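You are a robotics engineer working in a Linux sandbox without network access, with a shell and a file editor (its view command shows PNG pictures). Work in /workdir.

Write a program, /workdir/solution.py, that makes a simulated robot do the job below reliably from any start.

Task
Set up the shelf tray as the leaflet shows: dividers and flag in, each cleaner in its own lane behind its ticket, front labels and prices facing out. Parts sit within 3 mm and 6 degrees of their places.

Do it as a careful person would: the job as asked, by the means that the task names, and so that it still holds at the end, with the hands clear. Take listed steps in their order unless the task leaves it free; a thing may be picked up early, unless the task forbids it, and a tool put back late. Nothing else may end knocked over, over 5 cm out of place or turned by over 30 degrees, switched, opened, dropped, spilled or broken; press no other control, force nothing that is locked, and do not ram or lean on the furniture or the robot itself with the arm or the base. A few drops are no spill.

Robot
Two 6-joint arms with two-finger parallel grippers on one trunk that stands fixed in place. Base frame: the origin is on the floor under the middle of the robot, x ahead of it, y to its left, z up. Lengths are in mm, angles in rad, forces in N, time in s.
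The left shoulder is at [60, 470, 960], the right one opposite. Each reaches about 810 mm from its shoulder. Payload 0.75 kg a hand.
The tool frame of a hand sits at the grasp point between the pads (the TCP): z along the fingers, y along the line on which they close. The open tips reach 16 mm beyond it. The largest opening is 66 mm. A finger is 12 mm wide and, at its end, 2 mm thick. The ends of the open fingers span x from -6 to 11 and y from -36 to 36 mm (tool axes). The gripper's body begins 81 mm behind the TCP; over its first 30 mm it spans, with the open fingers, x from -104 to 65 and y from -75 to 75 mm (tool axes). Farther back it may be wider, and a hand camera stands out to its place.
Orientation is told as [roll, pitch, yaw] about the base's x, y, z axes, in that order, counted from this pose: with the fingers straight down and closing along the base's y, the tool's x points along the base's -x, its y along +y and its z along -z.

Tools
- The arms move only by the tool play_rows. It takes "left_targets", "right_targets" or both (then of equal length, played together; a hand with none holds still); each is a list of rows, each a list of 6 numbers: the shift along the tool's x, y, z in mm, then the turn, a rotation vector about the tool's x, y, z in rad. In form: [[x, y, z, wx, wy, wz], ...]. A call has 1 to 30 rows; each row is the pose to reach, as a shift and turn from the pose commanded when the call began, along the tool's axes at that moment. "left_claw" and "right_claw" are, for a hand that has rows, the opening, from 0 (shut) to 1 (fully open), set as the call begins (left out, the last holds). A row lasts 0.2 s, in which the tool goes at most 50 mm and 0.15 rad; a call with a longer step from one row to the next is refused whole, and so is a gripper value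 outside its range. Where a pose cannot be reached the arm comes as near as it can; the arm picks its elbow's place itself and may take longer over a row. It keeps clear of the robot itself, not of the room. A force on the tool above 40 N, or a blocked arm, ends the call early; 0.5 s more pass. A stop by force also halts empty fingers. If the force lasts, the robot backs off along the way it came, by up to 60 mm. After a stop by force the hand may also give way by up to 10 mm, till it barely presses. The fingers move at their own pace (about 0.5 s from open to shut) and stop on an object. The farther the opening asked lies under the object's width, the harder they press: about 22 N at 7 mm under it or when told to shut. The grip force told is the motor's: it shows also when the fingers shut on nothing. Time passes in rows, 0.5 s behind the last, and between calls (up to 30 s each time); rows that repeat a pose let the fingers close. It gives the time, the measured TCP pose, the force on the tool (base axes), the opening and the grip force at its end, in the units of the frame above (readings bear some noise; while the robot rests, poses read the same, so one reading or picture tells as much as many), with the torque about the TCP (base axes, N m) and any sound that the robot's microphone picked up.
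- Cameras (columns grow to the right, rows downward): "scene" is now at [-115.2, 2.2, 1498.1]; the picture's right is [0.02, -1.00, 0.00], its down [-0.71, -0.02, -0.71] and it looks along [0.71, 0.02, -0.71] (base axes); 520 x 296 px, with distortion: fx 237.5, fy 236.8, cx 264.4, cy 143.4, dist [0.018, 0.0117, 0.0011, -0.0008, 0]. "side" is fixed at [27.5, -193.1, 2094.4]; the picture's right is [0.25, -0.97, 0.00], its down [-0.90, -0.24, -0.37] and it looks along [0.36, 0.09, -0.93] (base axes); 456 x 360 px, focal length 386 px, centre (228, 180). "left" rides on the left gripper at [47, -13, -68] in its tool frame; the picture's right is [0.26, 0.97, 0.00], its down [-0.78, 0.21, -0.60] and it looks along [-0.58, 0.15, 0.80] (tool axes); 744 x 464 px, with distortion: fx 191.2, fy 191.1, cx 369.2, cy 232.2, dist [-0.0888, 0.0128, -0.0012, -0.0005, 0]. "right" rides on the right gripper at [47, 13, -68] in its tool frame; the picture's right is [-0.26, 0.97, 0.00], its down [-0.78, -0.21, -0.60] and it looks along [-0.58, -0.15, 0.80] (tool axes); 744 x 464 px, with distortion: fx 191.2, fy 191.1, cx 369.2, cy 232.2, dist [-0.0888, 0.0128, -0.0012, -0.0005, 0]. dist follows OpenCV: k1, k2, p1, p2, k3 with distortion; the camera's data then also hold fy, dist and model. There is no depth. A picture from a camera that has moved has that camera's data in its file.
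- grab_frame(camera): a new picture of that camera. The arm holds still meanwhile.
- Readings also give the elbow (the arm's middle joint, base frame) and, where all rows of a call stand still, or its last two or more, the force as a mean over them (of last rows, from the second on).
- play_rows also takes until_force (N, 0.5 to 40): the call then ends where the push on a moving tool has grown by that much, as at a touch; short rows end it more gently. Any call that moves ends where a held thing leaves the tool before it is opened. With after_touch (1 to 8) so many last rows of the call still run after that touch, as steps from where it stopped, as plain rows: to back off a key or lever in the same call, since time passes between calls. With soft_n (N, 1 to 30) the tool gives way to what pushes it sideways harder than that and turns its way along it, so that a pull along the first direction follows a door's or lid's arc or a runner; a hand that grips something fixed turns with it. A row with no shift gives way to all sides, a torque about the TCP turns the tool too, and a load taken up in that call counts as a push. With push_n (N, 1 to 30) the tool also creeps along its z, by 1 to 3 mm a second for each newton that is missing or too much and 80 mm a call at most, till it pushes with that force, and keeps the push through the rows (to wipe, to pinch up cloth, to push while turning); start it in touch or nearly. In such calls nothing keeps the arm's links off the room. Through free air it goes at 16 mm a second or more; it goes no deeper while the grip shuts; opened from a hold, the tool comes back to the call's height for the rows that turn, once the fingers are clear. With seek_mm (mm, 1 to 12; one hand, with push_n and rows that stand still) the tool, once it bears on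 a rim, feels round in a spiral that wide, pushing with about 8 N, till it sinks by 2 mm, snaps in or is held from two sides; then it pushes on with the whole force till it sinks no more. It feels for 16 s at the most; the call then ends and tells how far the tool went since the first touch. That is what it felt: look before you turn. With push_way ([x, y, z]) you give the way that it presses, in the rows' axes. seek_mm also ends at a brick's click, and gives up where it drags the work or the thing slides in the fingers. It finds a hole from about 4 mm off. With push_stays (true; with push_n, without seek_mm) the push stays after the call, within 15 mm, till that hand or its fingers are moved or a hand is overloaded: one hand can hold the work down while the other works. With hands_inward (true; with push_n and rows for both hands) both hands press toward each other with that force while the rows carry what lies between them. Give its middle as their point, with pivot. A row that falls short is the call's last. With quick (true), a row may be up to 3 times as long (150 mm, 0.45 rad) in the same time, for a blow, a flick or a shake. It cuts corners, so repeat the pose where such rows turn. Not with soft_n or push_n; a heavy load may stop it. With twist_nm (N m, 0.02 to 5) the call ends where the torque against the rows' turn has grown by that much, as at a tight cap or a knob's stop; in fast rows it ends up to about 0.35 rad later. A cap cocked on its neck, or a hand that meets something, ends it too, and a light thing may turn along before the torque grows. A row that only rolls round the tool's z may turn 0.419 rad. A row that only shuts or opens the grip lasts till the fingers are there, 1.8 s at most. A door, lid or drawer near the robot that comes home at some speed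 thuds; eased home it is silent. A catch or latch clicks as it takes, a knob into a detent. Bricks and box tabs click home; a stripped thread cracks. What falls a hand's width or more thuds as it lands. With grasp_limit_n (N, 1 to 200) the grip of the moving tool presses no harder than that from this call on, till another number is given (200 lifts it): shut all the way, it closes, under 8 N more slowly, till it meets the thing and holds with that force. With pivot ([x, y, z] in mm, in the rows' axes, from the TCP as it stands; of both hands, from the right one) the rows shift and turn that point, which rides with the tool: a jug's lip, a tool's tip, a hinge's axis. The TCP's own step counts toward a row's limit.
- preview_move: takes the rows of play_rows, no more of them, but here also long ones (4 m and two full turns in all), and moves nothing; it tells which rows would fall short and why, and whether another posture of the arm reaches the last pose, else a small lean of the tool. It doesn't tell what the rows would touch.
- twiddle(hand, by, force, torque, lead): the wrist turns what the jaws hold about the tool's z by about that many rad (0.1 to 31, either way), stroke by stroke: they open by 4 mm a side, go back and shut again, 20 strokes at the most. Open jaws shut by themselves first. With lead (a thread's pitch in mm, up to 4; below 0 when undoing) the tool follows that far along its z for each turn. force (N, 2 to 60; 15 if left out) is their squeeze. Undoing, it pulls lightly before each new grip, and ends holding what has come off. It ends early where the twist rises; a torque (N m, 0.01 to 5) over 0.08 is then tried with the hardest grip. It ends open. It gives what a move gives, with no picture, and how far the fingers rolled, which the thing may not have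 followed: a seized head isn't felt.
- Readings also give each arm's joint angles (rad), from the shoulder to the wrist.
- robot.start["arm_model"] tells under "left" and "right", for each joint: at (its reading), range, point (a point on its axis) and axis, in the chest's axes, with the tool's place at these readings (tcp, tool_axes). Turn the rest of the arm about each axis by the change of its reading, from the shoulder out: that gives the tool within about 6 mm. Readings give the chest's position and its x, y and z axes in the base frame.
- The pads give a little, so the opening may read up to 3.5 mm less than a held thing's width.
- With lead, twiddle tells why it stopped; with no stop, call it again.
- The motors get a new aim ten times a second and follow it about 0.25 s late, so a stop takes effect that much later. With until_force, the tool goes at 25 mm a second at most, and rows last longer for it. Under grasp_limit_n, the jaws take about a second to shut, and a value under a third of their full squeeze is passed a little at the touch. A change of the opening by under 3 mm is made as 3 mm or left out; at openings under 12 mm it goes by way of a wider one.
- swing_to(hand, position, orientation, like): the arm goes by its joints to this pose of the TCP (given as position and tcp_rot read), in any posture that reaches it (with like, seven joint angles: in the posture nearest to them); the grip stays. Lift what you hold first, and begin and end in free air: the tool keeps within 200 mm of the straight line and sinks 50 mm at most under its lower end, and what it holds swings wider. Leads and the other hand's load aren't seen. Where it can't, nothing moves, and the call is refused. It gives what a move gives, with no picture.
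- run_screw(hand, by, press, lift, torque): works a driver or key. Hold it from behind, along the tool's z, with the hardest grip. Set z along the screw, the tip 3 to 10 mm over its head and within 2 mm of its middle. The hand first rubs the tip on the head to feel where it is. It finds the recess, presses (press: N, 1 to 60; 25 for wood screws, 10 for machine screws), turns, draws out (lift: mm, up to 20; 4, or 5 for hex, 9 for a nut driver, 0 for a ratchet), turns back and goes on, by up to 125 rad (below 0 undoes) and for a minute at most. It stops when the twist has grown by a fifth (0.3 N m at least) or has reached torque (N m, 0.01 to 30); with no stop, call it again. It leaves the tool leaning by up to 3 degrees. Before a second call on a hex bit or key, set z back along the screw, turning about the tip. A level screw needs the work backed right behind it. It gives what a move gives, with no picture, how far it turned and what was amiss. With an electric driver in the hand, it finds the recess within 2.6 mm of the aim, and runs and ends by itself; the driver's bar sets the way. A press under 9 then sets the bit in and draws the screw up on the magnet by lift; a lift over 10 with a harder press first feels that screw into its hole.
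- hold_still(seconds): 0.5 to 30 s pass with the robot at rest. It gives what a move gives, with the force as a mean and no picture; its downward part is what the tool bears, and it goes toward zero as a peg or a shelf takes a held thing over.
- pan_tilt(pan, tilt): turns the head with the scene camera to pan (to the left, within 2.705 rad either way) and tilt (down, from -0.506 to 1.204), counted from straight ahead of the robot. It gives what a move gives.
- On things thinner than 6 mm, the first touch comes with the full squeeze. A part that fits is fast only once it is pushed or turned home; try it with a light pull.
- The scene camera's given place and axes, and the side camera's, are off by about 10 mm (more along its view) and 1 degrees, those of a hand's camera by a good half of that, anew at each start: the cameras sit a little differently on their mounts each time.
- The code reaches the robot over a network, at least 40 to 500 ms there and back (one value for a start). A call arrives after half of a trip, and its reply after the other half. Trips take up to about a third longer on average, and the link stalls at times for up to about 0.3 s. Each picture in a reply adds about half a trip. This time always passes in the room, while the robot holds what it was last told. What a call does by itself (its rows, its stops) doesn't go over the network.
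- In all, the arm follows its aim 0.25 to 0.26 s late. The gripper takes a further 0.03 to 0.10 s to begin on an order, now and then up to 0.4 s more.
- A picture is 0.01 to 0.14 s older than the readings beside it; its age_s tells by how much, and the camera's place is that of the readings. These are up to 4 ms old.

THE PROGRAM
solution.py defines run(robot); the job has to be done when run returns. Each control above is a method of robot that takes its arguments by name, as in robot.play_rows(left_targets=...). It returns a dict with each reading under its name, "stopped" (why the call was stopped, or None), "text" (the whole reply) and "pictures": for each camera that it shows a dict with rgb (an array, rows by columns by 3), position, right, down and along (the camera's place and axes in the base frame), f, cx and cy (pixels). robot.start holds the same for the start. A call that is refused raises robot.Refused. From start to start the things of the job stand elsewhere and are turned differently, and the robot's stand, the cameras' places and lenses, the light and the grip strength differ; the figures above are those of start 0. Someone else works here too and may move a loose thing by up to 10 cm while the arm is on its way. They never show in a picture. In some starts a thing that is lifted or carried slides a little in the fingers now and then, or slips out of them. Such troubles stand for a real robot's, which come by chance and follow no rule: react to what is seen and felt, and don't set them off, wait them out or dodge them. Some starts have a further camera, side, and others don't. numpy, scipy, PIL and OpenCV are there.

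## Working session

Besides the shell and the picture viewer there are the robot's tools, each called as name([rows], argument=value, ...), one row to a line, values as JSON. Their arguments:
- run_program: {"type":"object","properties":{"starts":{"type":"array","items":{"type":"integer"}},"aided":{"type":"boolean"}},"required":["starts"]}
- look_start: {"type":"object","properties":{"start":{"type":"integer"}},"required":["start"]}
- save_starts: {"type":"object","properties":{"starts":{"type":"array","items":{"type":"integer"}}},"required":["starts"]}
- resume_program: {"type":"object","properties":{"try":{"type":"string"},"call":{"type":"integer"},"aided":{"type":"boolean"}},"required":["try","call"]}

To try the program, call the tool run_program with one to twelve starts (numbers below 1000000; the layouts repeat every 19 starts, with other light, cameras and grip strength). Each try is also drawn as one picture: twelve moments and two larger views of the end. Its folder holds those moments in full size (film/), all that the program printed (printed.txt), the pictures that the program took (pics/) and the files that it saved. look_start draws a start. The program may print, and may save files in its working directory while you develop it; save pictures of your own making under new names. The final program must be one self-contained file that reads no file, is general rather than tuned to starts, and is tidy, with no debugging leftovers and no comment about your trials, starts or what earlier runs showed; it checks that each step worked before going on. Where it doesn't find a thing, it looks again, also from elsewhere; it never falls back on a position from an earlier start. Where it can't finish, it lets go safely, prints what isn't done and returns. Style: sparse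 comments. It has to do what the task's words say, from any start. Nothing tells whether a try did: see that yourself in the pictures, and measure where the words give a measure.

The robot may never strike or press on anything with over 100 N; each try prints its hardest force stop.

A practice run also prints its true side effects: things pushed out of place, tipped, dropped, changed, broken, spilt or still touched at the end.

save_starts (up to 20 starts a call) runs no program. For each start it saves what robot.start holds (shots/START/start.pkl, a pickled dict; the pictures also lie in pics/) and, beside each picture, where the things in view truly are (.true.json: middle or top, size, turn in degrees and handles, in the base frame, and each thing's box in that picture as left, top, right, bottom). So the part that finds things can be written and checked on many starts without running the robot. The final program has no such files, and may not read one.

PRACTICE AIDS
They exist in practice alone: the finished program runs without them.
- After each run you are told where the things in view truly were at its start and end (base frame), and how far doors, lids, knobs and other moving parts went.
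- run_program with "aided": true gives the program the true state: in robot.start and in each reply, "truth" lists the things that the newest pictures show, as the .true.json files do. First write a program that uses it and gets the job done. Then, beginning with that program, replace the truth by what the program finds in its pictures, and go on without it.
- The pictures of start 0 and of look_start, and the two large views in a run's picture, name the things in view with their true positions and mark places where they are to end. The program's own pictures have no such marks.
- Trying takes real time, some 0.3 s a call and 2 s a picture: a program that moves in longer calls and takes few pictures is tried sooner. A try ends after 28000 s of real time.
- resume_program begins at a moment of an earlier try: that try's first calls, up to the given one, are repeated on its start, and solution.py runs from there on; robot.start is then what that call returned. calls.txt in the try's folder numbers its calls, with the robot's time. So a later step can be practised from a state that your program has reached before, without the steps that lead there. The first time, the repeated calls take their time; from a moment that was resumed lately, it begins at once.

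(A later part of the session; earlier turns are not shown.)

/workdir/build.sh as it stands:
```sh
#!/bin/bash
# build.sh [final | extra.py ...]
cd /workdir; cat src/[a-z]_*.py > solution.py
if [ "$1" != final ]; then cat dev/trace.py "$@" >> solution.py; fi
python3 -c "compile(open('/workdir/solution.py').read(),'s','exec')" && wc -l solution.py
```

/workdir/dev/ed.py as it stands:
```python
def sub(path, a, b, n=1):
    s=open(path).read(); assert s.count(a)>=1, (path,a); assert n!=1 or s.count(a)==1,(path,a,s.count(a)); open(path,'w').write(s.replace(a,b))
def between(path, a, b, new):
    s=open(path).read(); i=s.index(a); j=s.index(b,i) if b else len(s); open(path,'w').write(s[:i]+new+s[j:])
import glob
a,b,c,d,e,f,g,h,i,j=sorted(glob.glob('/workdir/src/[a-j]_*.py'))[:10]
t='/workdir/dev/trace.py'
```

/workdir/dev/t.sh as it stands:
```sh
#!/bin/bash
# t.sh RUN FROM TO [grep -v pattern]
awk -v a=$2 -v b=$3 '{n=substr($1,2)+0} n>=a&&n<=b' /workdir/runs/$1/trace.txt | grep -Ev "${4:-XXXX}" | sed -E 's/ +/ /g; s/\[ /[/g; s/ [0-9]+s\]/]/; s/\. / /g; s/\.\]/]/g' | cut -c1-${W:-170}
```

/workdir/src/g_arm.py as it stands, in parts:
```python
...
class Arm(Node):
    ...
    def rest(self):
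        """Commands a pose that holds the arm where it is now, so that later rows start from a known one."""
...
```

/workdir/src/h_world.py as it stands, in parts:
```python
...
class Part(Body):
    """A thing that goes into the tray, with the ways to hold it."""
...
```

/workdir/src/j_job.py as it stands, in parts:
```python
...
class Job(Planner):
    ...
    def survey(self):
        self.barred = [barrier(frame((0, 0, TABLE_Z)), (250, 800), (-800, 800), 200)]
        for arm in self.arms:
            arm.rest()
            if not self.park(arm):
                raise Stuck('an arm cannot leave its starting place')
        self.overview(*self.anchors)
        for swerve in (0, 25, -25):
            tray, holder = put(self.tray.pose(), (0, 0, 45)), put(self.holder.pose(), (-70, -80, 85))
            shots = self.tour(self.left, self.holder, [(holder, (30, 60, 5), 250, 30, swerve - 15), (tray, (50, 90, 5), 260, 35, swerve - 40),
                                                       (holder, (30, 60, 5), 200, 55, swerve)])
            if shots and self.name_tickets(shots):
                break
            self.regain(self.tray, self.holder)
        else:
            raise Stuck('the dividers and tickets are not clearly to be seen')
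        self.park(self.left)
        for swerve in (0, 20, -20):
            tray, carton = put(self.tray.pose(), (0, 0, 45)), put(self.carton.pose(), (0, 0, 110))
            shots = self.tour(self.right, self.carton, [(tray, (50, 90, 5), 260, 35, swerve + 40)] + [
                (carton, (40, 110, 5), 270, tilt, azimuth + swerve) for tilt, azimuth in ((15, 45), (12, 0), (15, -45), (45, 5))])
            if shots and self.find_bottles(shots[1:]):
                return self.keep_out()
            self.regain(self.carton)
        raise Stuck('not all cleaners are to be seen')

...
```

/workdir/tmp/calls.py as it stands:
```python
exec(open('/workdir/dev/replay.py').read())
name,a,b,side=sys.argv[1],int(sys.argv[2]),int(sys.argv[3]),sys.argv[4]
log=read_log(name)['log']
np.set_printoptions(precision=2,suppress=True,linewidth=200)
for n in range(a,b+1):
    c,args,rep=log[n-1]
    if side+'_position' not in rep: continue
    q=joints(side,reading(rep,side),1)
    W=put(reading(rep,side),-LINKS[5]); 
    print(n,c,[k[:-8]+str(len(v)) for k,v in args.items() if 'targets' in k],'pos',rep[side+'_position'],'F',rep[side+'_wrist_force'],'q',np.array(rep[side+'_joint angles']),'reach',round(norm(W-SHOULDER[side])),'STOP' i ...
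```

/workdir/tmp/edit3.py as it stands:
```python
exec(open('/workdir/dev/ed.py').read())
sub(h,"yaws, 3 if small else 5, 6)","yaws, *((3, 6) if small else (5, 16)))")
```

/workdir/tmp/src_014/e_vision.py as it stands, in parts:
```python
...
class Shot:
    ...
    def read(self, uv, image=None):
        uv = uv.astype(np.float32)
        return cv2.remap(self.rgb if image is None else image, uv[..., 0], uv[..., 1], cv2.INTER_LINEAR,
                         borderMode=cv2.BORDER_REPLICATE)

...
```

```bash
cd /workdir && W=170 dev/t.sh 014_start42 12 52
```

```text
[12 p4] fit =0.97 mount [0.5 -2 0.7 -0.3 0 0.3]
[12 p4] fit tray L1=0.85 [-9.2 -8.2 -3.9 -0.5 1.7 -0.1] 
[12 p4] fit tray L3=0.81 [19.4 15.1 -4.3 0.9 0.2 2.4] 
[12 p4] fit tray L2=0.78 [1.6 0.5 2.2 -0.3 0.2 -0.1] 
[12 p4] fit holder L3=0.52 [0 1 0.7 0.1 0 0.3] 
[12 p4] fit holder L1=0.56 [1.5 0.8 0.3 -0 0 -0.2] 
[12 p4] fit holder L2=0.33 FAIL 
[12 p4] tour True
[12 p4] tickets True [array([-60., -61]), array([-105., 10]), array([-105., -61]), array([-60., 10])]
[13 p4] go left [225 520 1210] az10 t25u ok [0.1 -0.3 1 0 0 -0 ] bow 1
[14 p4] go right [443 -45 1078] az45 t35u ok [-1.7 0.6 -5.3 -0.2 -0.4 -0.1] bow 1
[16 p5] go right [480 -399 1173] az45 t20u ok [1.8 -0.3 3.8 -0.4 0.5 0.3] bow 1
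[18 p6] go right [359 -356 1198] az0 t35u ok [-0.6 0.1 -0.6 -0.3 0.1 -0 ] bow 1
[20 p7] go right [452 -253 1150] az-60 t35u ok [0.1 0.8 -0.2 -0.2 -0 -0.1] bow 1
[22 p8] go right [339 -356 1072] az0 t65u ok [0.4 0.1 -0.1 -0.3 -0.3 -0.4] bow 1
[23 p9] fit =0.97 mount [-11.6 -10.6 4.8 0.3 -0.3 -0.1]
[23 p9] fit carton R4=0.68 [3.4 -0.1 4.9 -0.6 -0 2 ] 
[23 p9] fit tray R4=0.8 [4.9 -1.4 -2.8 0.1 0.5 0 ] 
[23 p9] fit tray R5=0.63 [-0.2 -4.4 -5.2 -0.5 0.2 -0.1] 
[23 p9] fit tray R8=0.61 [6.9 -2.1 5.1 0.2 -0.4 -0.5] 
[23 p9] fit carton R8=0.48 [3.5 1.3 -0.7 0 -0.2 0.3] 
[23 p9] fit tray R6=0.6 [1.1 -2.3 -1.6 -0.2 -0 -0.1] 
[23 p9] fit carton R5=0.4 [1.7 0.4 -0.3 -0 -0.1 0.2] 
[23 p9] fit carton R6=0.43 [0.1 -0 -0.1 0 -0 -0 ] 
[23 p9] fit carton R7=0.37 FAIL 
[23 p9] fit tray R7=None 
[23 p9] tour True
[23 p9] hunt toilet cleaner True [466.2 -468.8 879.8] -30 lean 0 true-bel [-4.1 1.8 0.2 -0.9]
[23 p9] hunt bathroom cleaner True [497.3 -209.6 879.7] 0 lean 0 true-bel [-4.4 1.6 0.3 -1.1]
[23 p9] hunt floor cleaner True [486.2 -302.5 879.6] -13 lean 0 true-bel [-5.2 1.5 0.4 0.6]
[23 p9] hunt bleach True [474.3 -393.1 879.7] 63 lean 0 true-bel [-4.3 1.1 0.3 0.3]
[23 p9] hunt toilet cleaner True [562.9 -234.3 879.8] -109 lean 0 true-bel [14.1 12.3 0.2 -85.8]
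[23 p9] hunt bathroom cleaner True [562.4 -379.4 879.8] 72 lean 0 true-bel [-3.4 2.4 0.2 1.2]
[23 p9] hunt floor cleaner True [553.2 -466.1 879.8] 1 lean 0 true-bel [-72.2 165.1 0.2 -13.3]
[23 p9] hunt bleach True [571 -309 879.8] -169 lean 0 true-bel [-4 2 0.2 121.5]
[23 p9] bottles False
[24 p9] go left [225 520 1210] az10 t25u ok [0.1 0.1 -0.2 0.2 0 -0 ] bow 1
[25 p9] go right [225 -520 1210] az-10 t25u ok [-0 0.7 0.6 -0.1 -0.1 -0 ] bow 1
[25 p9] OVERVIEW ['carton']
[27 p10] fit tray S9=0.87 [-0.2 -0.1 0.2 0 -0 -0 ] 
[27 p10] fit holder S9=0.53 [-0 -0 -0.3 -0 -0 -0 ] 
[27 p10] hunt carton True [523.8 -343.4 876 ] -7 lean 0 
[28 p10] go right [484 -53 1080] az60 t35u ok [-1 1.4 -1.2 -0.1 -0.5 -0.1] bow 1
[30 p11] go right [516 -401 1172] az60 t20u ok [0.6 -0.5 -0.6 -0.1 0 0.1] bow 1
[32 p12] go right [387 -403 1200] az15 t35u ok [0.3 -0.4 -0.7 0.1 0.2 -0.2] bow 1
[34 p13] go right [426 -313 1152] az-30 t35u ok [-0.5 2 -0.7 -0.1 0.1 0.1] bow 1
[36 p14] go right [388 -447 1080] az30 t65u ok [-0.7 0.8 -0.3 -0 0.2 0.2] bow 1
[37 p15] fit carton R10=0.74 [-1 1.4 -1.4 0.2 0.2 0.1] 
[37 p15] fit carton R14=0.75 [-0.6 -0.9 -2.4 -0.5 0.1 0.1] 
[37 p15] fit carton R12=0.72 [1.2 -1.7 0.1 -0.2 -0.1 -0 ] 
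[37 p15] fit carton R11=0.69 [-0.3 0.1 -0.1 0 0.1 0.2] 
[37 p15] fit carton R13=0.66 [0.9 -0.6 -0.2 0 0 -0.1] 
[37 p15] fit tray R13=0.81 [-0 -0.2 -0.2 -0 0 -0 ] 
[37 p15] fit tray R14=0.72 [-1.2 0.2 -0 -0 -0 0.1] 
[37 p15] fit tray R10=0.7 [-0.3 0.1 0.6 0.1 0 0.1] 
[37 p15] fit tray R12=0.68 [0 -0 -0.1 -0 0 -0 ] 
[37 p15] fit tray R11=0.69 [-0.3 -0 -0 -0 0 0 ] 
[37 p15] tour True
[37 p15] hunt toilet cleaner True [585.5 -227 879.9] 152 lean 0 true-bel [-8.5 5 0.1 13.5]
[37 p15] bottles False
[38 p15] go left [225 520 1210] az10 t25u ok [0.5 -0.3 0.1 -0.1 -0 0.2] bow 1
[39 p15] go right [225 -520 1210] az-10 t25u ok [-0 0.3 1 -0 0.2 0 ] bow 1
[39 p15] OVERVIEW ['carton']
[41 p16] fit tray S15=0.87 [-0.1 -0 0.1 0 -0 -0 ] 
[41 p16] fit holder S15=0.54 [-0 -0 -0.2 -0 0 -0 ] 
[41 p16] hunt carton True [524.2 -343.6 876 ] -7 lean 0 
[42 p16] go right [428 -7 1080] az15 t35u ok [-1.3 1.8 -1.9 -0.3 -0.2 -0.2] bow 1
[44 p17] go right [478 -379 1172] az15 t20u ok [-0.8 1.1 0.4 -0.1 -0 0.1] bow 1
[46 p18] go right [312 -310 1267] az-15 t35u ok [0.3 0.2 1.1 0.2 -0.1 -0 ] bow 1
[48 p19] go right [455 -268 1152] az-60 t35u ok [-0.6 0.6 1.7 0.4 -0.1 0.2] bow 1
[50 p20] go right [384 -329 1120] az-15 t50u ok [-0.1 -0.6 1.3 0.3 0 -0.2] bow 1
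[51 p21] fit carton R17=0.73 [1.3 -0.5 -0.6 -0.1 -0 0 ] 
[51 p21] fit carton R20=0.74 [-0.2 -0 -0.2 0 -0 -0.1] 
[51 p21] fit carton R18=0.72 [0 -1.1 0.2 -0 -0 -0.2] 
[51 p21] fit tray R16=0.83 [-0.2 0.7 0.2 0.1 0.1 -0 ] 
[51 p21] fit tray R18=0.81 [0.3 -0 0.1 0 -0 -0 ] 
[51 p21] fit carton R19=0.64 [-0.7 -0.1 -0.6 0 0.2 0 ] 
[51 p21] fit tray R20=0.78 [0.4 -0.2 -0.1 -0 -0 -0.1] 
[51 p21] fit carton R16=0.6 [0.2 0.1 -0.5 0 0 0 ] 
[51 p21] fit tray R17=0.6 [-0.4 -0.1 -0.5 -0.1 0 0.1] 
[51 p21] fit tray R19=None 
[51 p21] tour True
[51 p21] bottles True
[51 p21] PLAN divider left [461 273 941] az-4 t25u > [486 43 945] az7 t25u stand tray [0 7.2] true-bel [-7.2 2.2 -0.1 0.4] | tray true-bel [-5.4 1.7 -0.3 0.4]
[52 p21] go right [533 -116 1095] az90 t50u ok [0.5 0.5 -0.6 -0.1 0 0.2] bow 1
```

```bash
cd /workdir && cat dev/moved.py | head -30; OMP_NUM_THREADS=1 python3 dev/moved.py 014 2>&1 | cut -c1-200 | head -40; df -h /workdir | tail -1; du -sh runs
```

```text
# moved.py RUN... : true moves of things that were not in a hand
exec(open('/workdir/dev/replay.py').read())
import re
for name in sys.argv[1:]:
  for d in sorted(glob.glob(f'/workdir/runs/{name}*')):
    name=os.path.basename(d); D=read_log(name); last={}; out=[]
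    plans=[(int(m[0]),m[1]) for m in re.findall(r'\[(\d+) p.*PLAN (\w+)',open(d+'/trace.txt').read())]
    for i,(n,a,r) in enumerate([(0,0,D['start'])]+D['log']):
        if i>int(os.environ.get('TO',1500)): break
        if not r.get('truth') or n not in (0,'grab_frame'): continue
        cur=[p for c,p in plans if c<i][-1:] or ['']
        for key in {t['name'] for t in r['truth']}:
            now=[t for t in r['truth'] if t['name']==key]; old=last.setdefault(key,[]); free=list(range(len(old))); cap=3 if 'divider' in key else 2 if 'small' in key and 'jug' not in key else 1
            for t in sorted(now,key=lambda t:min([norm(np.subtract(t['centre'],o['centre'])) for o in old] or [0])):
                k=min(free,key=lambda k:norm(np.subtract(t['centre'],old[k]['centre'])),default=None)
                e=None if k is None else np.r_[np.subtract(t['centre'],old[k]['centre']),(t['yaw']-old[k]['yaw']+180)%360-180]
                if k is None or len(old)<cap and norm(e[:3])>20: old.append(dict(t,i=i)); continue
                free.remove(k)
                if norm(e[:3])>1.8 or abs(e[3])>2.5:
                    handled=[p for c,p in plans if old[k]['i']-3<c<i]+cur
                    if not any(p and p in key for p in handled): out.append(f"  {old[k]['seen'] if 'seen' in old[k] else old[k]['i']}-{i} {key.replace('small ','')[:9]} {e.round().astype(int)} (while {cur[0]})")
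                    old[k]=dict(t,i=i)
                old[k]['seen']=i
                if cur[0] and cur[0] in key: old[k]=dict(t,i=i)
    print(name); print('\n'.join(out[:int(os.environ.get('N',14))]))
014_start29
  293-303 offer fla [-2  0  0  1] (while yellow)
014_start30
  437-442 offer fla [-2  0  0  0] (while teal)
014_start35
  179-185 lane divi [  0   0   0 -48] (while green)
  245-255 lane divi [ 0  0  0 71] (while purple)
  267-273 lane divi [  0   0   0 107] (while purple)
  301-312 lane divi [  0   0   0 -48] (while yellow)
  323-328 lane divi [0 0 0 7] (while yellow)
  356-368 lane divi [ 0  0  0 29] (while teal)
  379-384 lane divi [ 0  0  0 -6] (while teal)
  410-417 lane divi [  0   0   0 -62] (while flag)
014_start37
  298-303 teal pric [-2  0  0  0] (while yellow)
  298-303 offer fla [-2  0  0  0] (while yellow)
014_start42
  366-376 offer fla [-2  0  0  0] (while purple)
  386-391 yellow pr [-2  0  0  0] (while purple)
  440-445 teal pric [-2  0  0  0] (while yellow)
014_start44

014_start47

014_start48
  387-392 teal pric [-2  0  0  1] (while yellow)
  387-392 offer fla [-2  0  0  1] (while yellow)
014_start50

014_start52
  163-168 lane divi [   0    0    0 -109] (while green)
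  230-240 lane divi [ -1   0   0 -12] (while purple)
  260-270 lane divi [  0   0   0 172] (while yellow)
  282-287 lane divi [ 0  0  0 24] (while yellow)
  316-326 lane divi [0 0 0 6] (while teal)
  337-342 lane divi [0 0 0 3] (while teal)
  370-375 lane divi [  0   0   0 -37] (while flag)
014_start55

014_start58
/dev/vda        252G   11G   71G  14% /
8.7G	runs
```

```bash
cd /workdir && python3 - <<'EOF'
exec(open('/workdir/dev/ed.py').read())
sub(j,"for swerve in (0, 25, -25):","for swerve in (0, 25, -25, 12, -12):")
sub(j,"for swerve in (0, 20, -20):","for swerve in (0, 20, -20, 35, -35):")
EOF
./build.sh; ls runs/014_start29 | head -20
```

```text
1996 solution.py
calls.txt
film
film.png
log.pkl
pics
printed.txt
solution.py
trace.txt
```

run_program(starts=[95,96,97,98,99,100,102,103,108,110,111,113])

```text
start 95: the program ran to its end; ended at 1572 s after 804 calls; force stops 0; side effects: none; picture: runs/015_start95/film.png
truly, at the start (base frame, mm): shelf tray middle [494.0, -1.0, 904.0], turned -87.0 degrees; lane divider middle [490.0, 298.0, 916.0], turned -90.0 degrees; lane divider middle [490.0, 258.0, 916.0], turned -90.0 degrees; lane divider middle [490.0, 218.0, 916.0], turned -90.0 degrees; teal price ticket middle [481.0, 355.0, 909.0], turned -90.0 degrees; yellow price ticket middle [436.0, 426.0, 909.0], turned -90.0 degrees; purple price ticket middle [436.0, 355.0, 909.0], turned -90.0 degrees; green price ticket middle [481.0, 426.0, 909.0], turned -90.0 degrees; offer flag middle [541.0, 416.0, 1001.0], turned -90.0 degrees; small bathroom cleaner bottle middle [450.0, -276.0, 969.0], turned -76.0 degrees; small floor cleaner jug middle [464.0, -369.0, 973.0], turned -87.0 degrees; small bleach bottle middle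 [476.0, -459.0, 956.0], turned -12.0 degrees; small toilet cleaner bottle middle [488.0, -534.0, 959.0], turned -106.0 degrees; small toilet cleaner bottle middle [536.0, -268.0, 959.0], turned 90.0 degrees; small bleach bottle middle [548.0, -352.0, 956.0], turned -122.0 degrees; small bathroom cleaner bottle middle [558.0, -422.0, 969.0], turned -2.0 degrees
truly, at the end (base frame, mm): shelf tray middle [494.0, -1.0, 904.0], turned -87.0 degrees; lane divider middle [490.0, 78.0, 921.0], turned -87.0 degrees; lane divider middle [494.0, 6.0, 921.0], turned -87.0 degrees; lane divider middle [499.0, -95.0, 921.0], turned -87.0 degrees; teal price ticket middle [407.0, 116.0, 913.0], turned -87.0 degrees; yellow price ticket middle [411.0, 39.0, 913.0], turned -87.0 degrees; purple price ticket middle [416.0, -49.0, 913.0], turned -87.0 degrees; green price ticket middle [420.0, -135.0, 913.0], turned -87.0 degrees; offer flag middle [573.0, 3.0, 1006.0], turned -87.0 degrees; small bathroom cleaner bottle middle [513.0, 44.0, 978.0], turned -87.0 degrees; small floor cleaner jug middle [520.0, -43.0, 981.0], turned -87.0 degrees; small bleach bottle middle [531.0, -129.0, 964.0], turned -87.0 degrees; small toilet cleaner bottle middle [509.0, 122.0, 967.0], turned -87.0 degrees; small toilet cleaner bottle middle [455.0, 120.0, 967.0], turned -86.0 degrees; small bleach bottle middle [471.0, -131.0, 964.0], turned -86.0 degrees; small bathroom cleaner bottle middle [457.0, 41.0, 978.0], turned -87.0 degrees
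Not done: flag (no grasp reaches both the flag and its place).

start 96: the program ran to its end; ended at 1886 s after 854 calls; force stops 0; side effects: none; picture: runs/015_start96/film.png
truly, at the start (base frame, mm): shelf tray middle [501.0, 55.0, 904.0], turned -91.0 degrees; lane divider middle [485.0, 351.0, 916.0], turned -89.0 degrees; lane divider middle [486.0, 311.0, 916.0], turned -89.0 degrees; lane divider middle [487.0, 271.0, 916.0], turned -89.0 degrees; teal price ticket middle [473.0, 408.0, 909.0], turned -89.0 degrees; yellow price ticket middle [427.0, 478.0, 909.0], turned -89.0 degrees; purple price ticket middle [428.0, 407.0, 909.0], turned -89.0 degrees; green price ticket middle [472.0, 479.0, 909.0], turned -89.0 degrees; offer flag middle [532.0, 470.0, 1001.0], turned -89.0 degrees; small bathroom cleaner bottle middle [494.0, -215.0, 969.0], turned -95.0 degrees; small floor cleaner jug middle [475.0, -307.0, 973.0], turned -106.0 degrees; small bleach bottle middle [458.0, -396.0, 956.0], turned -31.0 degrees; small toilet cleaner bottle middle [444.0, -471.0, 959.0], turned -125.0 degrees; small toilet cleaner bottle middle [577.0, -235.0, 959.0], turned 71.0 degrees; small bleach bottle middle [561.0, -319.0, 956.0], turned -141.0 degrees; small bathroom cleaner bottle middle [547.0, -388.0, 969.0], turned -21.0 degrees
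truly, at the end (base frame, mm): shelf tray middle [501.0, 55.0, 904.0], turned -91.0 degrees; lane divider middle [503.0, 134.0, 921.0], turned -91.0 degrees; lane divider middle [502.0, 63.0, 921.0], turned -91.0 degrees; lane divider middle [501.0, -40.0, 921.0], turned -91.0 degrees; teal price ticket middle [422.0, 177.0, 913.0], turned -91.0 degrees; yellow price ticket middle [421.0, 99.0, 913.0], turned -91.0 degrees; purple price ticket middle [420.0, 12.0, 913.0], turned -91.0 degrees; green price ticket middle [420.0, -73.0, 913.0], turned -91.0 degrees; offer flag middle [584.0, 54.0, 1006.0], turned -91.0 degrees; small bathroom cleaner bottle middle [522.0, 99.0, 978.0], turned -91.0 degrees; small floor cleaner jug middle [525.0, 12.0, 981.0], turned -91.0 degrees; small bleach bottle middle [530.0, -74.0, 964.0], turned -91.0 degrees; small toilet cleaner bottle middle [523.0, 176.0, 967.0], turned -90.0 degrees; small toilet cleaner bottle middle [468.0, 177.0, 967.0], turned -90.0 degrees; small bleach bottle middle [469.0, -74.0, 964.0], turned -89.0 degrees; small bathroom cleaner bottle middle [467.0, 99.0, 978.0], turned -89.0 degrees
The tray is set up.

start 97: the program ran to its end; ended at 1492 s after 769 calls; force stops 0; side effects: none; picture: runs/015_start97/film.png
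truly, at the start (base frame, mm): shelf tray middle [450.0, 142.0, 904.0], turned -90.0 degrees; lane divider middle [435.0, 450.0, 916.0], turned -90.0 degrees; lane divider middle [435.0, 410.0, 916.0], turned -90.0 degrees; lane divider middle [435.0, 370.0, 916.0], turned -90.0 degrees; teal price ticket middle [425.0, 507.0, 909.0], turned -90.0 degrees; yellow price ticket middle [380.0, 578.0, 909.0], turned -90.0 degrees; purple price ticket middle [380.0, 507.0, 909.0], turned -90.0 degrees; green price ticket middle [425.0, 578.0, 909.0], turned -90.0 degrees; offer flag middle [485.0, 568.0, 1001.0], turned -90.0 degrees; small bathroom cleaner bottle middle [425.0, -115.0, 969.0], turned -84.0 degrees; small floor cleaner jug middle [424.0, -209.0, 973.0], turned -95.0 degrees; small bleach bottle middle [424.0, -300.0, 956.0], turned -20.0 degrees; small toilet cleaner bottle middle [425.0, -376.0, 959.0], turned -114.0 degrees; small toilet cleaner bottle middle [511.0, -119.0, 959.0], turned 82.0 degrees; small bleach bottle middle [511.0, -204.0, 956.0], turned -130.0 degrees; small bathroom cleaner bottle middle [510.0, -275.0, 969.0], turned -10.0 degrees
truly, at the end (base frame, mm): shelf tray middle [450.0, 142.0, 904.0], turned -90.0 degrees; lane divider middle [451.0, 222.0, 921.0], turned -90.0 degrees; lane divider middle [450.0, 149.0, 921.0], turned -90.0 degrees; lane divider middle [450.0, 47.0, 921.0], turned -90.0 degrees; teal price ticket middle [369.0, 263.0, 913.0], turned -90.0 degrees; yellow price ticket middle [370.0, 185.0, 913.0], turned -90.0 degrees; purple price ticket middle [370.0, 98.0, 913.0], turned -90.0 degrees; green price ticket middle [370.0, 13.0, 913.0], turned -90.0 degrees; offer flag middle [532.0, 142.0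, 1005.0], turned -91.0 degrees; small bathroom cleaner bottle middle [469.0, 186.0, 978.0], turned -90.0 degrees; small floor cleaner jug middle [473.0, 98.0, 981.0], turned -90.0 degrees; small bleach bottle middle [480.0, 13.0, 964.0], turned -89.0 degrees; small toilet cleaner bottle middle [471.0, 265.0, 967.0], turned -90.0 degrees; small toilet cleaner bottle middle [416.0, 263.0, 967.0], turned -90.0 degrees; small bleach bottle middle [419.0, 14.0, 964.0], turned -89.0 degrees; small bathroom cleaner bottle middle [415.0, 186.0, 978.0], turned -90.0 degrees
The tray is set up.

start 98: the program ran to its end; ended at 1829 s after 780 calls; force stops 0; side effects: none; picture: runs/015_start98/film.png
truly, at the start (base frame, mm): shelf tray middle [471.0, -23.0, 904.0], turned -94.0 degrees; lane divider middle [435.0, 300.0, 916.0], turned -90.0 degrees; lane divider middle [435.0, 260.0, 916.0], turned -90.0 degrees; lane divider middle [435.0, 220.0, 916.0], turned -90.0 degrees; teal price ticket middle [425.0, 357.0, 909.0], turned -90.0 degrees; yellow price ticket middle [380.0, 428.0, 909.0], turned -90.0 degrees; purple price ticket middle [380.0, 357.0, 909.0], turned -90.0 degrees; green price ticket middle [425.0, 428.0, 909.0], turned -90.0 degrees; offer flag middle [485.0, 418.0, 1001.0], turned -90.0 degrees; small bathroom cleaner bottle middle [408.0, -300.0, 969.0], turned -85.0 degrees; small floor cleaner jug middle [406.0, -394.0, 973.0], turned -96.0 degrees; small bleach bottle middle [404.0, -485.0, 956.0], turned -21.0 degrees; small toilet cleaner bottle middle [403.0, -561.0, 959.0], turned -115.0 degrees; small toilet cleaner bottle middle [494.0, -306.0, 959.0], turned 81.0 degrees; small bleach bottle middle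 [492.0, -391.0, 956.0], turned -131.0 degrees; small bathroom cleaner bottle middle [490.0, -462.0, 969.0], turned -11.0 degrees
truly, at the end (base frame, mm): shelf tray middle [471.0, -23.0, 904.0], turned -94.0 degrees; lane divider middle [477.0, 56.0, 921.0], turned -94.0 degrees; lane divider middle [471.0, -15.0, 921.0], turned -94.0 degrees; lane divider middle [465.0, -117.0, 921.0], turned -94.0 degrees; teal price ticket middle [399.0, 104.0, 913.0], turned -94.0 degrees; yellow price ticket middle [394.0, 26.0, 913.0], turned -94.0 degrees; purple price ticket middle [388.0, -61.0, 913.0], turned -94.0 degrees; green price ticket middle [382.0, -145.0, 913.0], turned -94.0 degrees; offer flag middle [553.0, -28.0, 1005.0], turned -94.0 degrees; small bathroom cleaner bottle middle [494.0, 19.0, 978.0], turned -93.0 degrees; small floor cleaner jug middle [492.0, -67.0, 981.0], turned -94.0 degrees; small bleach bottle middle [492.0, -153.0, 964.0], turned -94.0 degrees; small toilet cleaner bottle middle [500.0, 97.0, 967.0], turned -93.0 degrees; small toilet cleaner bottle middle [445.0, 102.0, 967.0], turned -93.0 degrees; small bleach bottle middle [432.0, -148.0, 964.0], turned -98.0 degrees; small bathroom cleaner bottle middle [438.0, 23.0, 978.0], turned -95.0 degrees
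The tray is set up.

start 99: the program ran to its end; ended at 1849 s after 859 calls; force stops 0; side effects: none; picture: runs/015_start99/film.png
truly, at the start (base frame, mm): shelf tray middle [506.0, 40.0, 904.0], turned -83.0 degrees; lane divider middle [485.0, 353.0, 916.0], turned -94.0 degrees; lane divider middle [482.0, 313.0, 916.0], turned -94.0 degrees; lane divider middle [479.0, 273.0, 916.0], turned -94.0 degrees; teal price ticket middle [479.0, 410.0, 909.0], turned -94.0 degrees; yellow price ticket middle [440.0, 484.0, 909.0], turned -94.0 degrees; purple price ticket middle [434.0, 414.0, 909.0], turned -94.0 degrees; green price ticket middle [485.0, 481.0, 909.0], turned -94.0 degrees; offer flag middle [544.0, 467.0, 1001.0], turned -94.0 degrees; small bathroom cleaner bottle middle [493.0, -208.0, 969.0], turned -91.0 degrees; small floor cleaner jug middle [481.0, -302.0, 973.0], turned -102.0 degrees; small bleach bottle middle [470.0, -392.0, 956.0], turned -27.0 degrees; small toilet cleaner bottle middle [462.0, -467.0, 959.0], turned -121.0 degrees; small toilet cleaner bottle middle [577.0, -223.0, 959.0], turned 75.0 degrees; small bleach bottle middle [567.0, -307.0, 956.0], turned -137.0 degrees; small bathroom cleaner bottle middle [559.0, -377.0, 969.0], turned -17.0 degrees
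truly, at the end (base frame, mm): shelf tray middle [506.0, 40.0, 904.0], turned -83.0 degrees; lane divider middle [496.0, 119.0, 921.0], turned -83.0 degrees; lane divider middle [504.0, 48.0, 921.0], turned -83.0 degrees; lane divider middle [517.0, -54.0, 921.0], turned -83.0 degrees; teal price ticket middle [411.0, 152.0, 913.0], turned -83.0 degrees; yellow price ticket middle [421.0, 74.0, 913.0], turned -83.0 degrees; purple price ticket middle [431.0, -12.0, 913.0], turned -83.0 degrees; green price ticket middle [441.0, -97.0, 913.0], turned -83.0 degrees; offer flag middle [587.0, 50.0, 1005.0], turned -84.0 degrees; small bathroom cleaner bottle middle [521.0, 86.0, 978.0], turned -84.0 degrees; small floor cleaner jug middle [536.0, 0.0, 981.0], turned -82.0 degrees; small bleach bottle middle [552.0, -83.0, 964.0], turned -82.0 degrees; small toilet cleaner bottle middle [512.0, 163.0, 967.0], turned -84.0 degrees; small toilet cleaner bottle middle [458.0, 157.0, 967.0], turned -83.0 degrees; small bleach bottle middle [492.0, -92.0, 964.0], turned -81.0 degrees; small bathroom cleaner bottle middle [465.0, 78.0, 978.0], turned -84.0 degrees
The tray is set up.

start 100: the program ran to its end; ended at 1567 s after 757 calls; force stops 0; side effects: none; picture: runs/015_start100/film.png
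truly, at the start (base frame, mm): shelf tray middle [435.0, 37.0, 904.0], turned -88.0 degrees; lane divider middle [435.0, 362.0, 916.0], turned -92.0 degrees; lane divider middle [433.0, 322.0, 916.0], turned -92.0 degrees; lane divider middle [432.0, 282.0, 916.0], turned -92.0 degrees; teal price ticket middle [427.0, 419.0, 909.0], turned -92.0 degrees; yellow price ticket middle [384.0, 491.0, 909.0], turned -92.0 degrees; purple price ticket middle [382.0, 420.0, 909.0], turned -92.0 degrees; green price ticket middle [429.0, 490.0, 909.0], turned -92.0 degrees; offer flag middle [489.0, 478.0, 1001.0], turned -92.0 degrees; small bathroom cleaner bottle middle [412.0, -214.0, 969.0], turned -85.0 degrees; small floor cleaner jug middle [410.0, -308.0, 973.0], turned -96.0 degrees; small bleach bottle middle [408.0, -399.0, 956.0], turned -21.0 degrees; small toilet cleaner bottle middle [407.0, -475.0, 959.0], turned -115.0 degrees; small toilet cleaner bottle middle [498.0, -220.0, 959.0], turned 81.0 degrees; small bleach bottle middle [496.0, -305.0, 956.0], turned -131.0 degrees; small bathroom cleaner bottle middle [494.0, -376.0, 969.0], turned -11.0 degrees
truly, at the end (base frame, mm): shelf tray middle [435.0, 37.0, 904.0], turned -88.0 degrees; lane divider middle [432.0, 116.0, 921.0], turned -88.0 degrees; lane divider middle [435.0, 44.0, 921.0], turned -88.0 degrees; lane divider middle [438.0, -57.0, 921.0], turned -88.0 degrees; teal price ticket middle [350.0, 155.0, 913.0], turned -88.0 degrees; yellow price ticket middle [353.0, 78.0, 913.0], turned -88.0 degrees; purple price ticket middle [357.0, -10.0, 913.0], turned -88.0 degrees; green price ticket middle [360.0, -94.0, 913.0], turned -88.0 degrees; offer flag middle [517.0, 40.0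, 1005.0], turned -88.0 degrees; small bathroom cleaner bottle middle [453.0, 82.0, 978.0], turned -87.0 degrees; small floor cleaner jug middle [460.0, -5.0, 981.0], turned -87.0 degrees; small bleach bottle middle [470.0, -90.0, 964.0], turned -87.0 degrees; small toilet cleaner bottle middle [451.0, 160.0, 967.0], turned -88.0 degrees; small toilet cleaner bottle middle [395.0, 156.0, 967.0], turned -88.0 degrees; small bleach bottle middle [411.0, -93.0, 964.0], turned -86.0 degrees; small bathroom cleaner bottle middle [399.0, 79.0, 978.0], turned -88.0 degrees
The tray is set up.

start 102: the program ran to its end; ended at 1324 s after 702 calls; force stops 0; side effects: none; picture: runs/015_start102/film.png
truly, at the start (base frame, mm): shelf tray middle [353.0, -21.0, 904.0], turned -93.0 degrees; lane divider middle [336.0, 308.0, 916.0], turned -83.0 degrees; lane divider middle [342.0, 268.0, 916.0], turned -83.0 degrees; lane divider middle [347.0, 229.0, 916.0], turned -83.0 degrees; teal price ticket middle [319.0, 363.0, 909.0], turned -83.0 degrees; yellow price ticket middle [265.0, 428.0, 909.0], turned -83.0 degrees; purple price ticket middle [274.0, 358.0, 909.0], turned -83.0 degrees; green price ticket middle [310.0, 434.0, 909.0], turned -83.0 degrees; offer flag middle [371.0, 432.0, 1001.0], turned -83.0 degrees; small bathroom cleaner bottle middle [340.0, -263.0, 969.0], turned -93.0 degrees; small floor cleaner jug middle [325.0, -356.0, 973.0], turned -104.0 degrees; small bleach bottle middle [311.0, -446.0, 956.0], turned -29.0 degrees; small toilet cleaner bottle middle [300.0, -521.0, 959.0], turned -123.0 degrees; small toilet cleaner bottle middle [424.0, -280.0, 959.0], turned 73.0 degrees; small bleach bottle middle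 [411.0, -364.0, 956.0], turned -139.0 degrees; small bathroom cleaner bottle middle [400.0, -434.0, 969.0], turned -19.0 degrees
truly, at the end (base frame, mm): shelf tray middle [353.0, -21.0, 904.0], turned -93.0 degrees; lane divider middle [357.0, 58.0, 921.0], turned -93.0 degrees; lane divider middle [354.0, -13.0, 921.0], turned -93.0 degrees; lane divider middle [350.0, -115.0, 921.0], turned -93.0 degrees; teal price ticket middle [278.0, 105.0, 913.0], turned -93.0 degrees; yellow price ticket middle [275.0, 26.0, 913.0], turned -93.0 degrees; purple price ticket middle [271.0, -60.0, 913.0], turned -93.0 degrees; green price ticket middle [267.0, -146.0, 913.0], turned -93.0 degrees; offer flag middle [435.0, -25.0, 1005.0], turned -93.0 degrees; small bathroom cleaner bottle middle [377.0, 21.0, 978.0], turned -93.0 degrees; small floor cleaner jug middle [375.0, -66.0, 981.0], turned -93.0 degrees; small bleach bottle middle [377.0, -152.0, 964.0], turned -92.0 degrees; small toilet cleaner bottle middle [381.0, 99.0, 967.0], turned -92.0 degrees; small toilet cleaner bottle middle [325.0, 102.0, 967.0], turned -93.0 degrees; small bleach bottle middle [317.0, -148.0, 964.0], turned -93.0 degrees; small bathroom cleaner bottle middle [322.0, 24.0, 978.0], turned -93.0 degrees
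The tray is set up.

start 103: the program ran to its end; ended at 1533 s after 743 calls; force stops 0; side effects: none; picture: runs/015_start103/film.png
truly, at the start (base frame, mm): shelf tray middle [390.0, 103.0, 904.0], turned -89.0 degrees; lane divider middle [373.0, 411.0, 916.0], turned -92.0 degrees; lane divider middle [371.0, 371.0, 916.0], turned -92.0 degrees; lane divider middle [370.0, 331.0, 916.0], turned -92.0 degrees; teal price ticket middle [365.0, 469.0, 909.0], turned -92.0 degrees; yellow price ticket middle [322.0, 541.0, 909.0], turned -92.0 degrees; purple price ticket middle [320.0, 470.0, 909.0], turned -92.0 degrees; green price ticket middle [367.0, 540.0, 909.0], turned -92.0 degrees; offer flag middle [427.0, 528.0, 1001.0], turned -92.0 degrees; small bathroom cleaner bottle middle [356.0, -169.0, 969.0], turned -79.0 degrees; small floor cleaner jug middle [363.0, -263.0, 973.0], turned -90.0 degrees; small bleach bottle middle [371.0, -353.0, 956.0], turned -15.0 degrees; small toilet cleaner bottle middle [378.0, -429.0, 959.0], turned -109.0 degrees; small toilet cleaner bottle middle [442.0, -166.0, 959.0], turned 87.0 degrees; small bleach bottle middle [449.0, -251.0, 956.0], turned -125.0 degrees; small bathroom cleaner bottle middle [455.0, -321.0, 969.0], turned -5.0 degrees
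truly, at the end (base frame, mm): shelf tray middle [390.0, 103.0, 904.0], turned -89.0 degrees; lane divider middle [388.0, 182.0, 921.0], turned -89.0 degrees; lane divider middle [389.0, 110.0, 921.0], turned -89.0 degrees; lane divider middle [391.0, 8.0, 921.0], turned -89.0 degrees; teal price ticket middle [307.0, 223.0, 913.0], turned -89.0 degrees; yellow price ticket middle [308.0, 145.0, 913.0], turned -89.0 degrees; purple price ticket middle [310.0, 58.0, 913.0], turned -89.0 degrees; green price ticket middle [311.0, -27.0, 913.0], turned -89.0 degrees; offer flag middle [471.0, 104.0, 1005.0], turned -90.0 degrees; small bathroom cleaner bottle middle [410.0, 146.0, 978.0], turned -89.0 degrees; small floor cleaner jug middle [414.0, 60.0, 981.0], turned -89.0 degrees; small bleach bottle middle [423.0, -26.0, 964.0], turned -89.0 degrees; small toilet cleaner bottle middle [408.0, 223.0, 967.0], turned -89.0 degrees; small toilet cleaner bottle middle [356.0, 225.0, 967.0], turned -88.0 degrees; small bleach bottle middle [362.0, -26.0, 964.0], turned -87.0 degrees; small bathroom cleaner bottle middle [356.0, 146.0, 978.0], turned -89.0 degrees
The tray is set up.

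start 108: the program ran to its end; ended at 1563 s after 821 calls; force stops 0; side effects: none; picture: runs/015_start108/film.png
truly, at the start (base frame, mm): shelf tray middle [453.0, 59.0, 904.0], turned -87.0 degrees; lane divider middle [426.0, 399.0, 916.0], turned -91.0 degrees; lane divider middle [425.0, 359.0, 916.0], turned -91.0 degrees; lane divider middle [425.0, 319.0, 916.0], turned -91.0 degrees; teal price ticket middle [417.0, 456.0, 909.0], turned -91.0 degrees; yellow price ticket middle [374.0, 528.0, 909.0], turned -91.0 degrees; purple price ticket middle [372.0, 457.0, 909.0], turned -91.0 degrees; green price ticket middle [419.0, 527.0, 909.0], turned -91.0 degrees; offer flag middle [479.0, 516.0, 1001.0], turned -91.0 degrees; small bathroom cleaner bottle middle [428.0, -196.0, 969.0], turned -91.0 degrees; small floor cleaner jug middle [416.0, -289.0, 973.0], turned -102.0 degrees; small bleach bottle middle [405.0, -379.0, 956.0], turned -27.0 degrees; small toilet cleaner bottle middle [397.0, -455.0, 959.0], turned -121.0 degrees; small toilet cleaner bottle middle [513.0, -210.0, 959.0], turned 75.0 degrees; small bleach bottle middle [502.0, -295.0, 956.0], turned -137.0 degrees; small bathroom cleaner bottle middle [494.0, -365.0, 969.0], turned -17.0 degrees
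truly, at the end (base frame, mm): shelf tray middle [453.0, 59.0, 904.0], turned -87.0 degrees; lane divider middle [449.0, 138.0, 921.0], turned -87.0 degrees; lane divider middle [452.0, 66.0, 921.0], turned -87.0 degrees; lane divider middle [458.0, -36.0, 921.0], turned -87.0 degrees; teal price ticket middle [366.0, 177.0, 913.0], turned -87.0 degrees; yellow price ticket middle [370.0, 99.0, 913.0], turned -87.0 degrees; purple price ticket middle [375.0, 12.0, 913.0], turned -87.0 degrees; green price ticket middle [378.0, -74.0, 913.0], turned -87.0 degrees; offer flag middle [534.0, 63.0, 1005.0], turned -87.0 degrees; small bathroom cleaner bottle middle [472.0, 104.0, 978.0], turned -87.0 degrees; small floor cleaner jug middle [479.0, 16.0, 981.0], turned -88.0 degrees; small bleach bottle middle [489.0, -68.0, 964.0], turned -87.0 degrees; small toilet cleaner bottle middle [467.0, 180.0, 967.0], turned -87.0 degrees; small toilet cleaner bottle middle [413.0, 178.0, 967.0], turned -87.0 degrees; small bleach bottle middle [429.0, -71.0, 964.0], turned -86.0 degrees; small bathroom cleaner bottle middle [417.0, 101.0, 978.0], turned -87.0 degrees
The tray is set up.

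start 110: the program ran to its end; ended at 1543 s after 788 calls; force stops 0; side effects: none; picture: runs/015_start110/film.png
truly, at the start (base frame, mm): shelf tray middle [472.0, 49.0, 904.0], turned -92.0 degrees; lane divider middle [442.0, 361.0, 916.0], turned -91.0 degrees; lane divider middle [441.0, 321.0, 916.0], turned -91.0 degrees; lane divider middle [440.0, 281.0, 916.0], turned -91.0 degrees; teal price ticket middle [433.0, 418.0, 909.0], turned -91.0 degrees; yellow price ticket middle [390.0, 490.0, 909.0], turned -91.0 degrees; purple price ticket middle [388.0, 419.0, 909.0], turned -91.0 degrees; green price ticket middle [435.0, 489.0, 909.0], turned -91.0 degrees; offer flag middle [495.0, 477.0, 1001.0], turned -91.0 degrees; small bathroom cleaner bottle middle [417.0, -195.0, 969.0], turned -84.0 degrees; small floor cleaner jug middle [417.0, -289.0, 973.0], turned -95.0 degrees; small bleach bottle middle [417.0, -380.0, 956.0], turned -20.0 degrees; small toilet cleaner bottle middle [418.0, -456.0, 959.0], turned -114.0 degrees; small toilet cleaner bottle middle [503.0, -199.0, 959.0], turned 82.0 degrees; small bleach bottle middle [503.0, -284.0, 956.0], turned -130.0 degrees; small bathroom cleaner bottle middle [503.0, -355.0, 969.0], turned -10.0 degrees
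truly, at the end (base frame, mm): shelf tray middle [472.0, 49.0, 904.0], turned -92.0 degrees; lane divider middle [475.0, 130.0, 921.0], turned -92.0 degrees; lane divider middle [473.0, 57.0, 921.0], turned -92.0 degrees; lane divider middle [468.0, -46.0, 921.0], turned -92.0 degrees; teal price ticket middle [397.0, 175.0, 913.0], turned -93.0 degrees; yellow price ticket middle [393.0, 95.0, 913.0], turned -92.0 degrees; purple price ticket middle [390.0, 10.0, 913.0], turned -92.0 degrees; green price ticket middle [387.0, -77.0, 913.0], turned -92.0 degrees; offer flag middle [554.0, 46.0, 1005.0], turned -93.0 degrees; small bathroom cleaner bottle middle [495.0, 93.0, 978.0], turned -91.0 degrees; small floor cleaner jug middle [495.0, 5.0, 981.0], turned -92.0 degrees; small bleach bottle middle [496.0, -80.0, 964.0], turned -93.0 degrees; small toilet cleaner bottle middle [498.0, 169.0, 967.0], turned -92.0 degrees; small toilet cleaner bottle middle [443.0, 172.0, 967.0], turned -93.0 degrees; small bleach bottle middle [437.0, -79.0, 964.0], turned -91.0 degrees; small bathroom cleaner bottle middle [438.0, 94.0, 978.0], turned -92.0 degrees
The tray is set up.

start 111: the program ran to its end; ended at 1875 s after 805 calls; force stops 0; side effects: none; picture: runs/015_start111/film.png
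truly, at the start (base frame, mm): shelf tray middle [413.0, 40.0, 904.0], turned -89.0 degrees; lane divider middle [388.0, 362.0, 916.0], turned -85.0 degrees; lane divider middle [392.0, 323.0, 916.0], turned -85.0 degrees; lane divider middle [395.0, 283.0, 916.0], turned -85.0 degrees; teal price ticket middle [374.0, 418.0, 909.0], turned -85.0 degrees; yellow price ticket middle [323.0, 485.0, 909.0], turned -85.0 degrees; purple price ticket middle [329.0, 415.0, 909.0], turned -85.0 degrees; green price ticket middle [368.0, 489.0, 909.0], turned -85.0 degrees; offer flag middle [428.0, 484.0, 1001.0], turned -85.0 degrees; small bathroom cleaner bottle middle [368.0, -229.0, 969.0], turned -88.0 degrees; small floor cleaner jug middle [361.0, -323.0, 973.0], turned -99.0 degrees; small bleach bottle middle [355.0, -414.0, 956.0], turned -24.0 degrees; small toilet cleaner bottle middle [350.0, -489.0, 959.0], turned -118.0 degrees; small toilet cleaner bottle middle [454.0, -239.0, 959.0], turned 78.0 degrees; small bleach bottle middle [448.0, -324.0, 956.0], turned -134.0 degrees; small bathroom cleaner bottle middle [442.0, -395.0, 969.0], turned -14.0 degrees
truly, at the end (base frame, mm): shelf tray middle [413.0, 40.0, 904.0], turned -89.0 degrees; lane divider middle [413.0, 119.0, 921.0], turned -89.0 degrees; lane divider middle [413.0, 47.0, 921.0], turned -89.0 degrees; lane divider middle [415.0, -55.0, 921.0], turned -89.0 degrees; teal price ticket middle [330.0, 160.0, 913.0], turned -89.0 degrees; yellow price ticket middle [332.0, 81.0, 913.0], turned -89.0 degrees; purple price ticket middle [333.0, -6.0, 913.0], turned -89.0 degrees; green price ticket middle [335.0, -91.0, 913.0], turned -89.0 degrees; offer flag middle [495.0, 41.0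, 1005.0], turned -89.0 degrees; small bathroom cleaner bottle middle [433.0, 83.0, 978.0], turned -88.0 degrees; small floor cleaner jug middle [438.0, -3.0, 981.0], turned -88.0 degrees; small bleach bottle middle [445.0, -88.0, 964.0], turned -93.0 degrees; small toilet cleaner bottle middle [432.0, 161.0, 967.0], turned -90.0 degrees; small toilet cleaner bottle middle [377.0, 160.0, 967.0], turned -89.0 degrees; small bleach bottle middle [386.0, -90.0, 964.0], turned -87.0 degrees; small bathroom cleaner bottle middle [377.0, 83.0, 978.0], turned -89.0 degrees
The tray is set up.

start 113: the program ran to its end; ended at 1678 s after 843 calls; force stops 0; side effects: none; picture: runs/015_start113/film.png
truly, at the start (base frame, mm): shelf tray middle [510.0, 98.0, 904.0], turned -91.0 degrees; lane divider middle [485.0, 400.0, 916.0], turned -90.0 degrees; lane divider middle [485.0, 360.0, 916.0], turned -90.0 degrees; lane divider middle [485.0, 320.0, 916.0], turned -90.0 degrees; teal price ticket middle [475.0, 457.0, 909.0], turned -90.0 degrees; yellow price ticket middle [430.0, 528.0, 909.0], turned -90.0 degrees; purple price ticket middle [430.0, 457.0, 909.0], turned -90.0 degrees; green price ticket middle [475.0, 528.0, 909.0], turned -90.0 degrees; offer flag middle [535.0, 518.0, 1001.0], turned -90.0 degrees; small bathroom cleaner bottle middle [449.0, -210.0, 969.0], turned -78.0 degrees; small floor cleaner jug middle [459.0, -304.0, 973.0], turned -89.0 degrees; small bleach bottle middle [469.0, -394.0, 956.0], turned -14.0 degrees; small toilet cleaner bottle middle [478.0, -470.0, 959.0], turned -108.0 degrees; small toilet cleaner bottle middle [535.0, -205.0, 959.0], turned 88.0 degrees; small bleach bottle middle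 [544.0, -290.0, 956.0], turned -124.0 degrees; small bathroom cleaner bottle middle [552.0, -360.0, 969.0], turned -4.0 degrees
truly, at the end (base frame, mm): shelf tray middle [510.0, 97.0, 904.0], turned -91.0 degrees; lane divider middle [512.0, 177.0, 921.0], turned -91.0 degrees; lane divider middle [510.0, 105.0, 921.0], turned -91.0 degrees; lane divider middle [507.0, 3.0, 921.0], turned -91.0 degrees; teal price ticket middle [432.0, 220.0, 913.0], turned -91.0 degrees; yellow price ticket middle [430.0, 142.0, 913.0], turned -91.0 degrees; purple price ticket middle [428.0, 56.0, 913.0], turned -91.0 degrees; green price ticket middle [426.0, -30.0, 913.0], turned -91.0 degrees; offer flag middle [592.0, 95.0, 1005.0], turned -92.0 degrees; small bathroom cleaner bottle middle [531.0, 141.0, 978.0], turned -91.0 degrees; small floor cleaner jug middle [533.0, 53.0, 981.0], turned -91.0 degrees; small bleach bottle middle [537.0, -32.0, 964.0], turned -92.0 degrees; small toilet cleaner bottle middle [532.0, 218.0, 967.0], turned -91.0 degrees; small toilet cleaner bottle middle [477.0, 219.0, 967.0], turned -92.0 degrees; small bleach bottle middle [478.0, -31.0, 964.0], turned -90.0 degrees; small bathroom cleaner bottle middle [476.0, 142.0, 978.0], turned -91.0 degrees
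The tray is set up.
```

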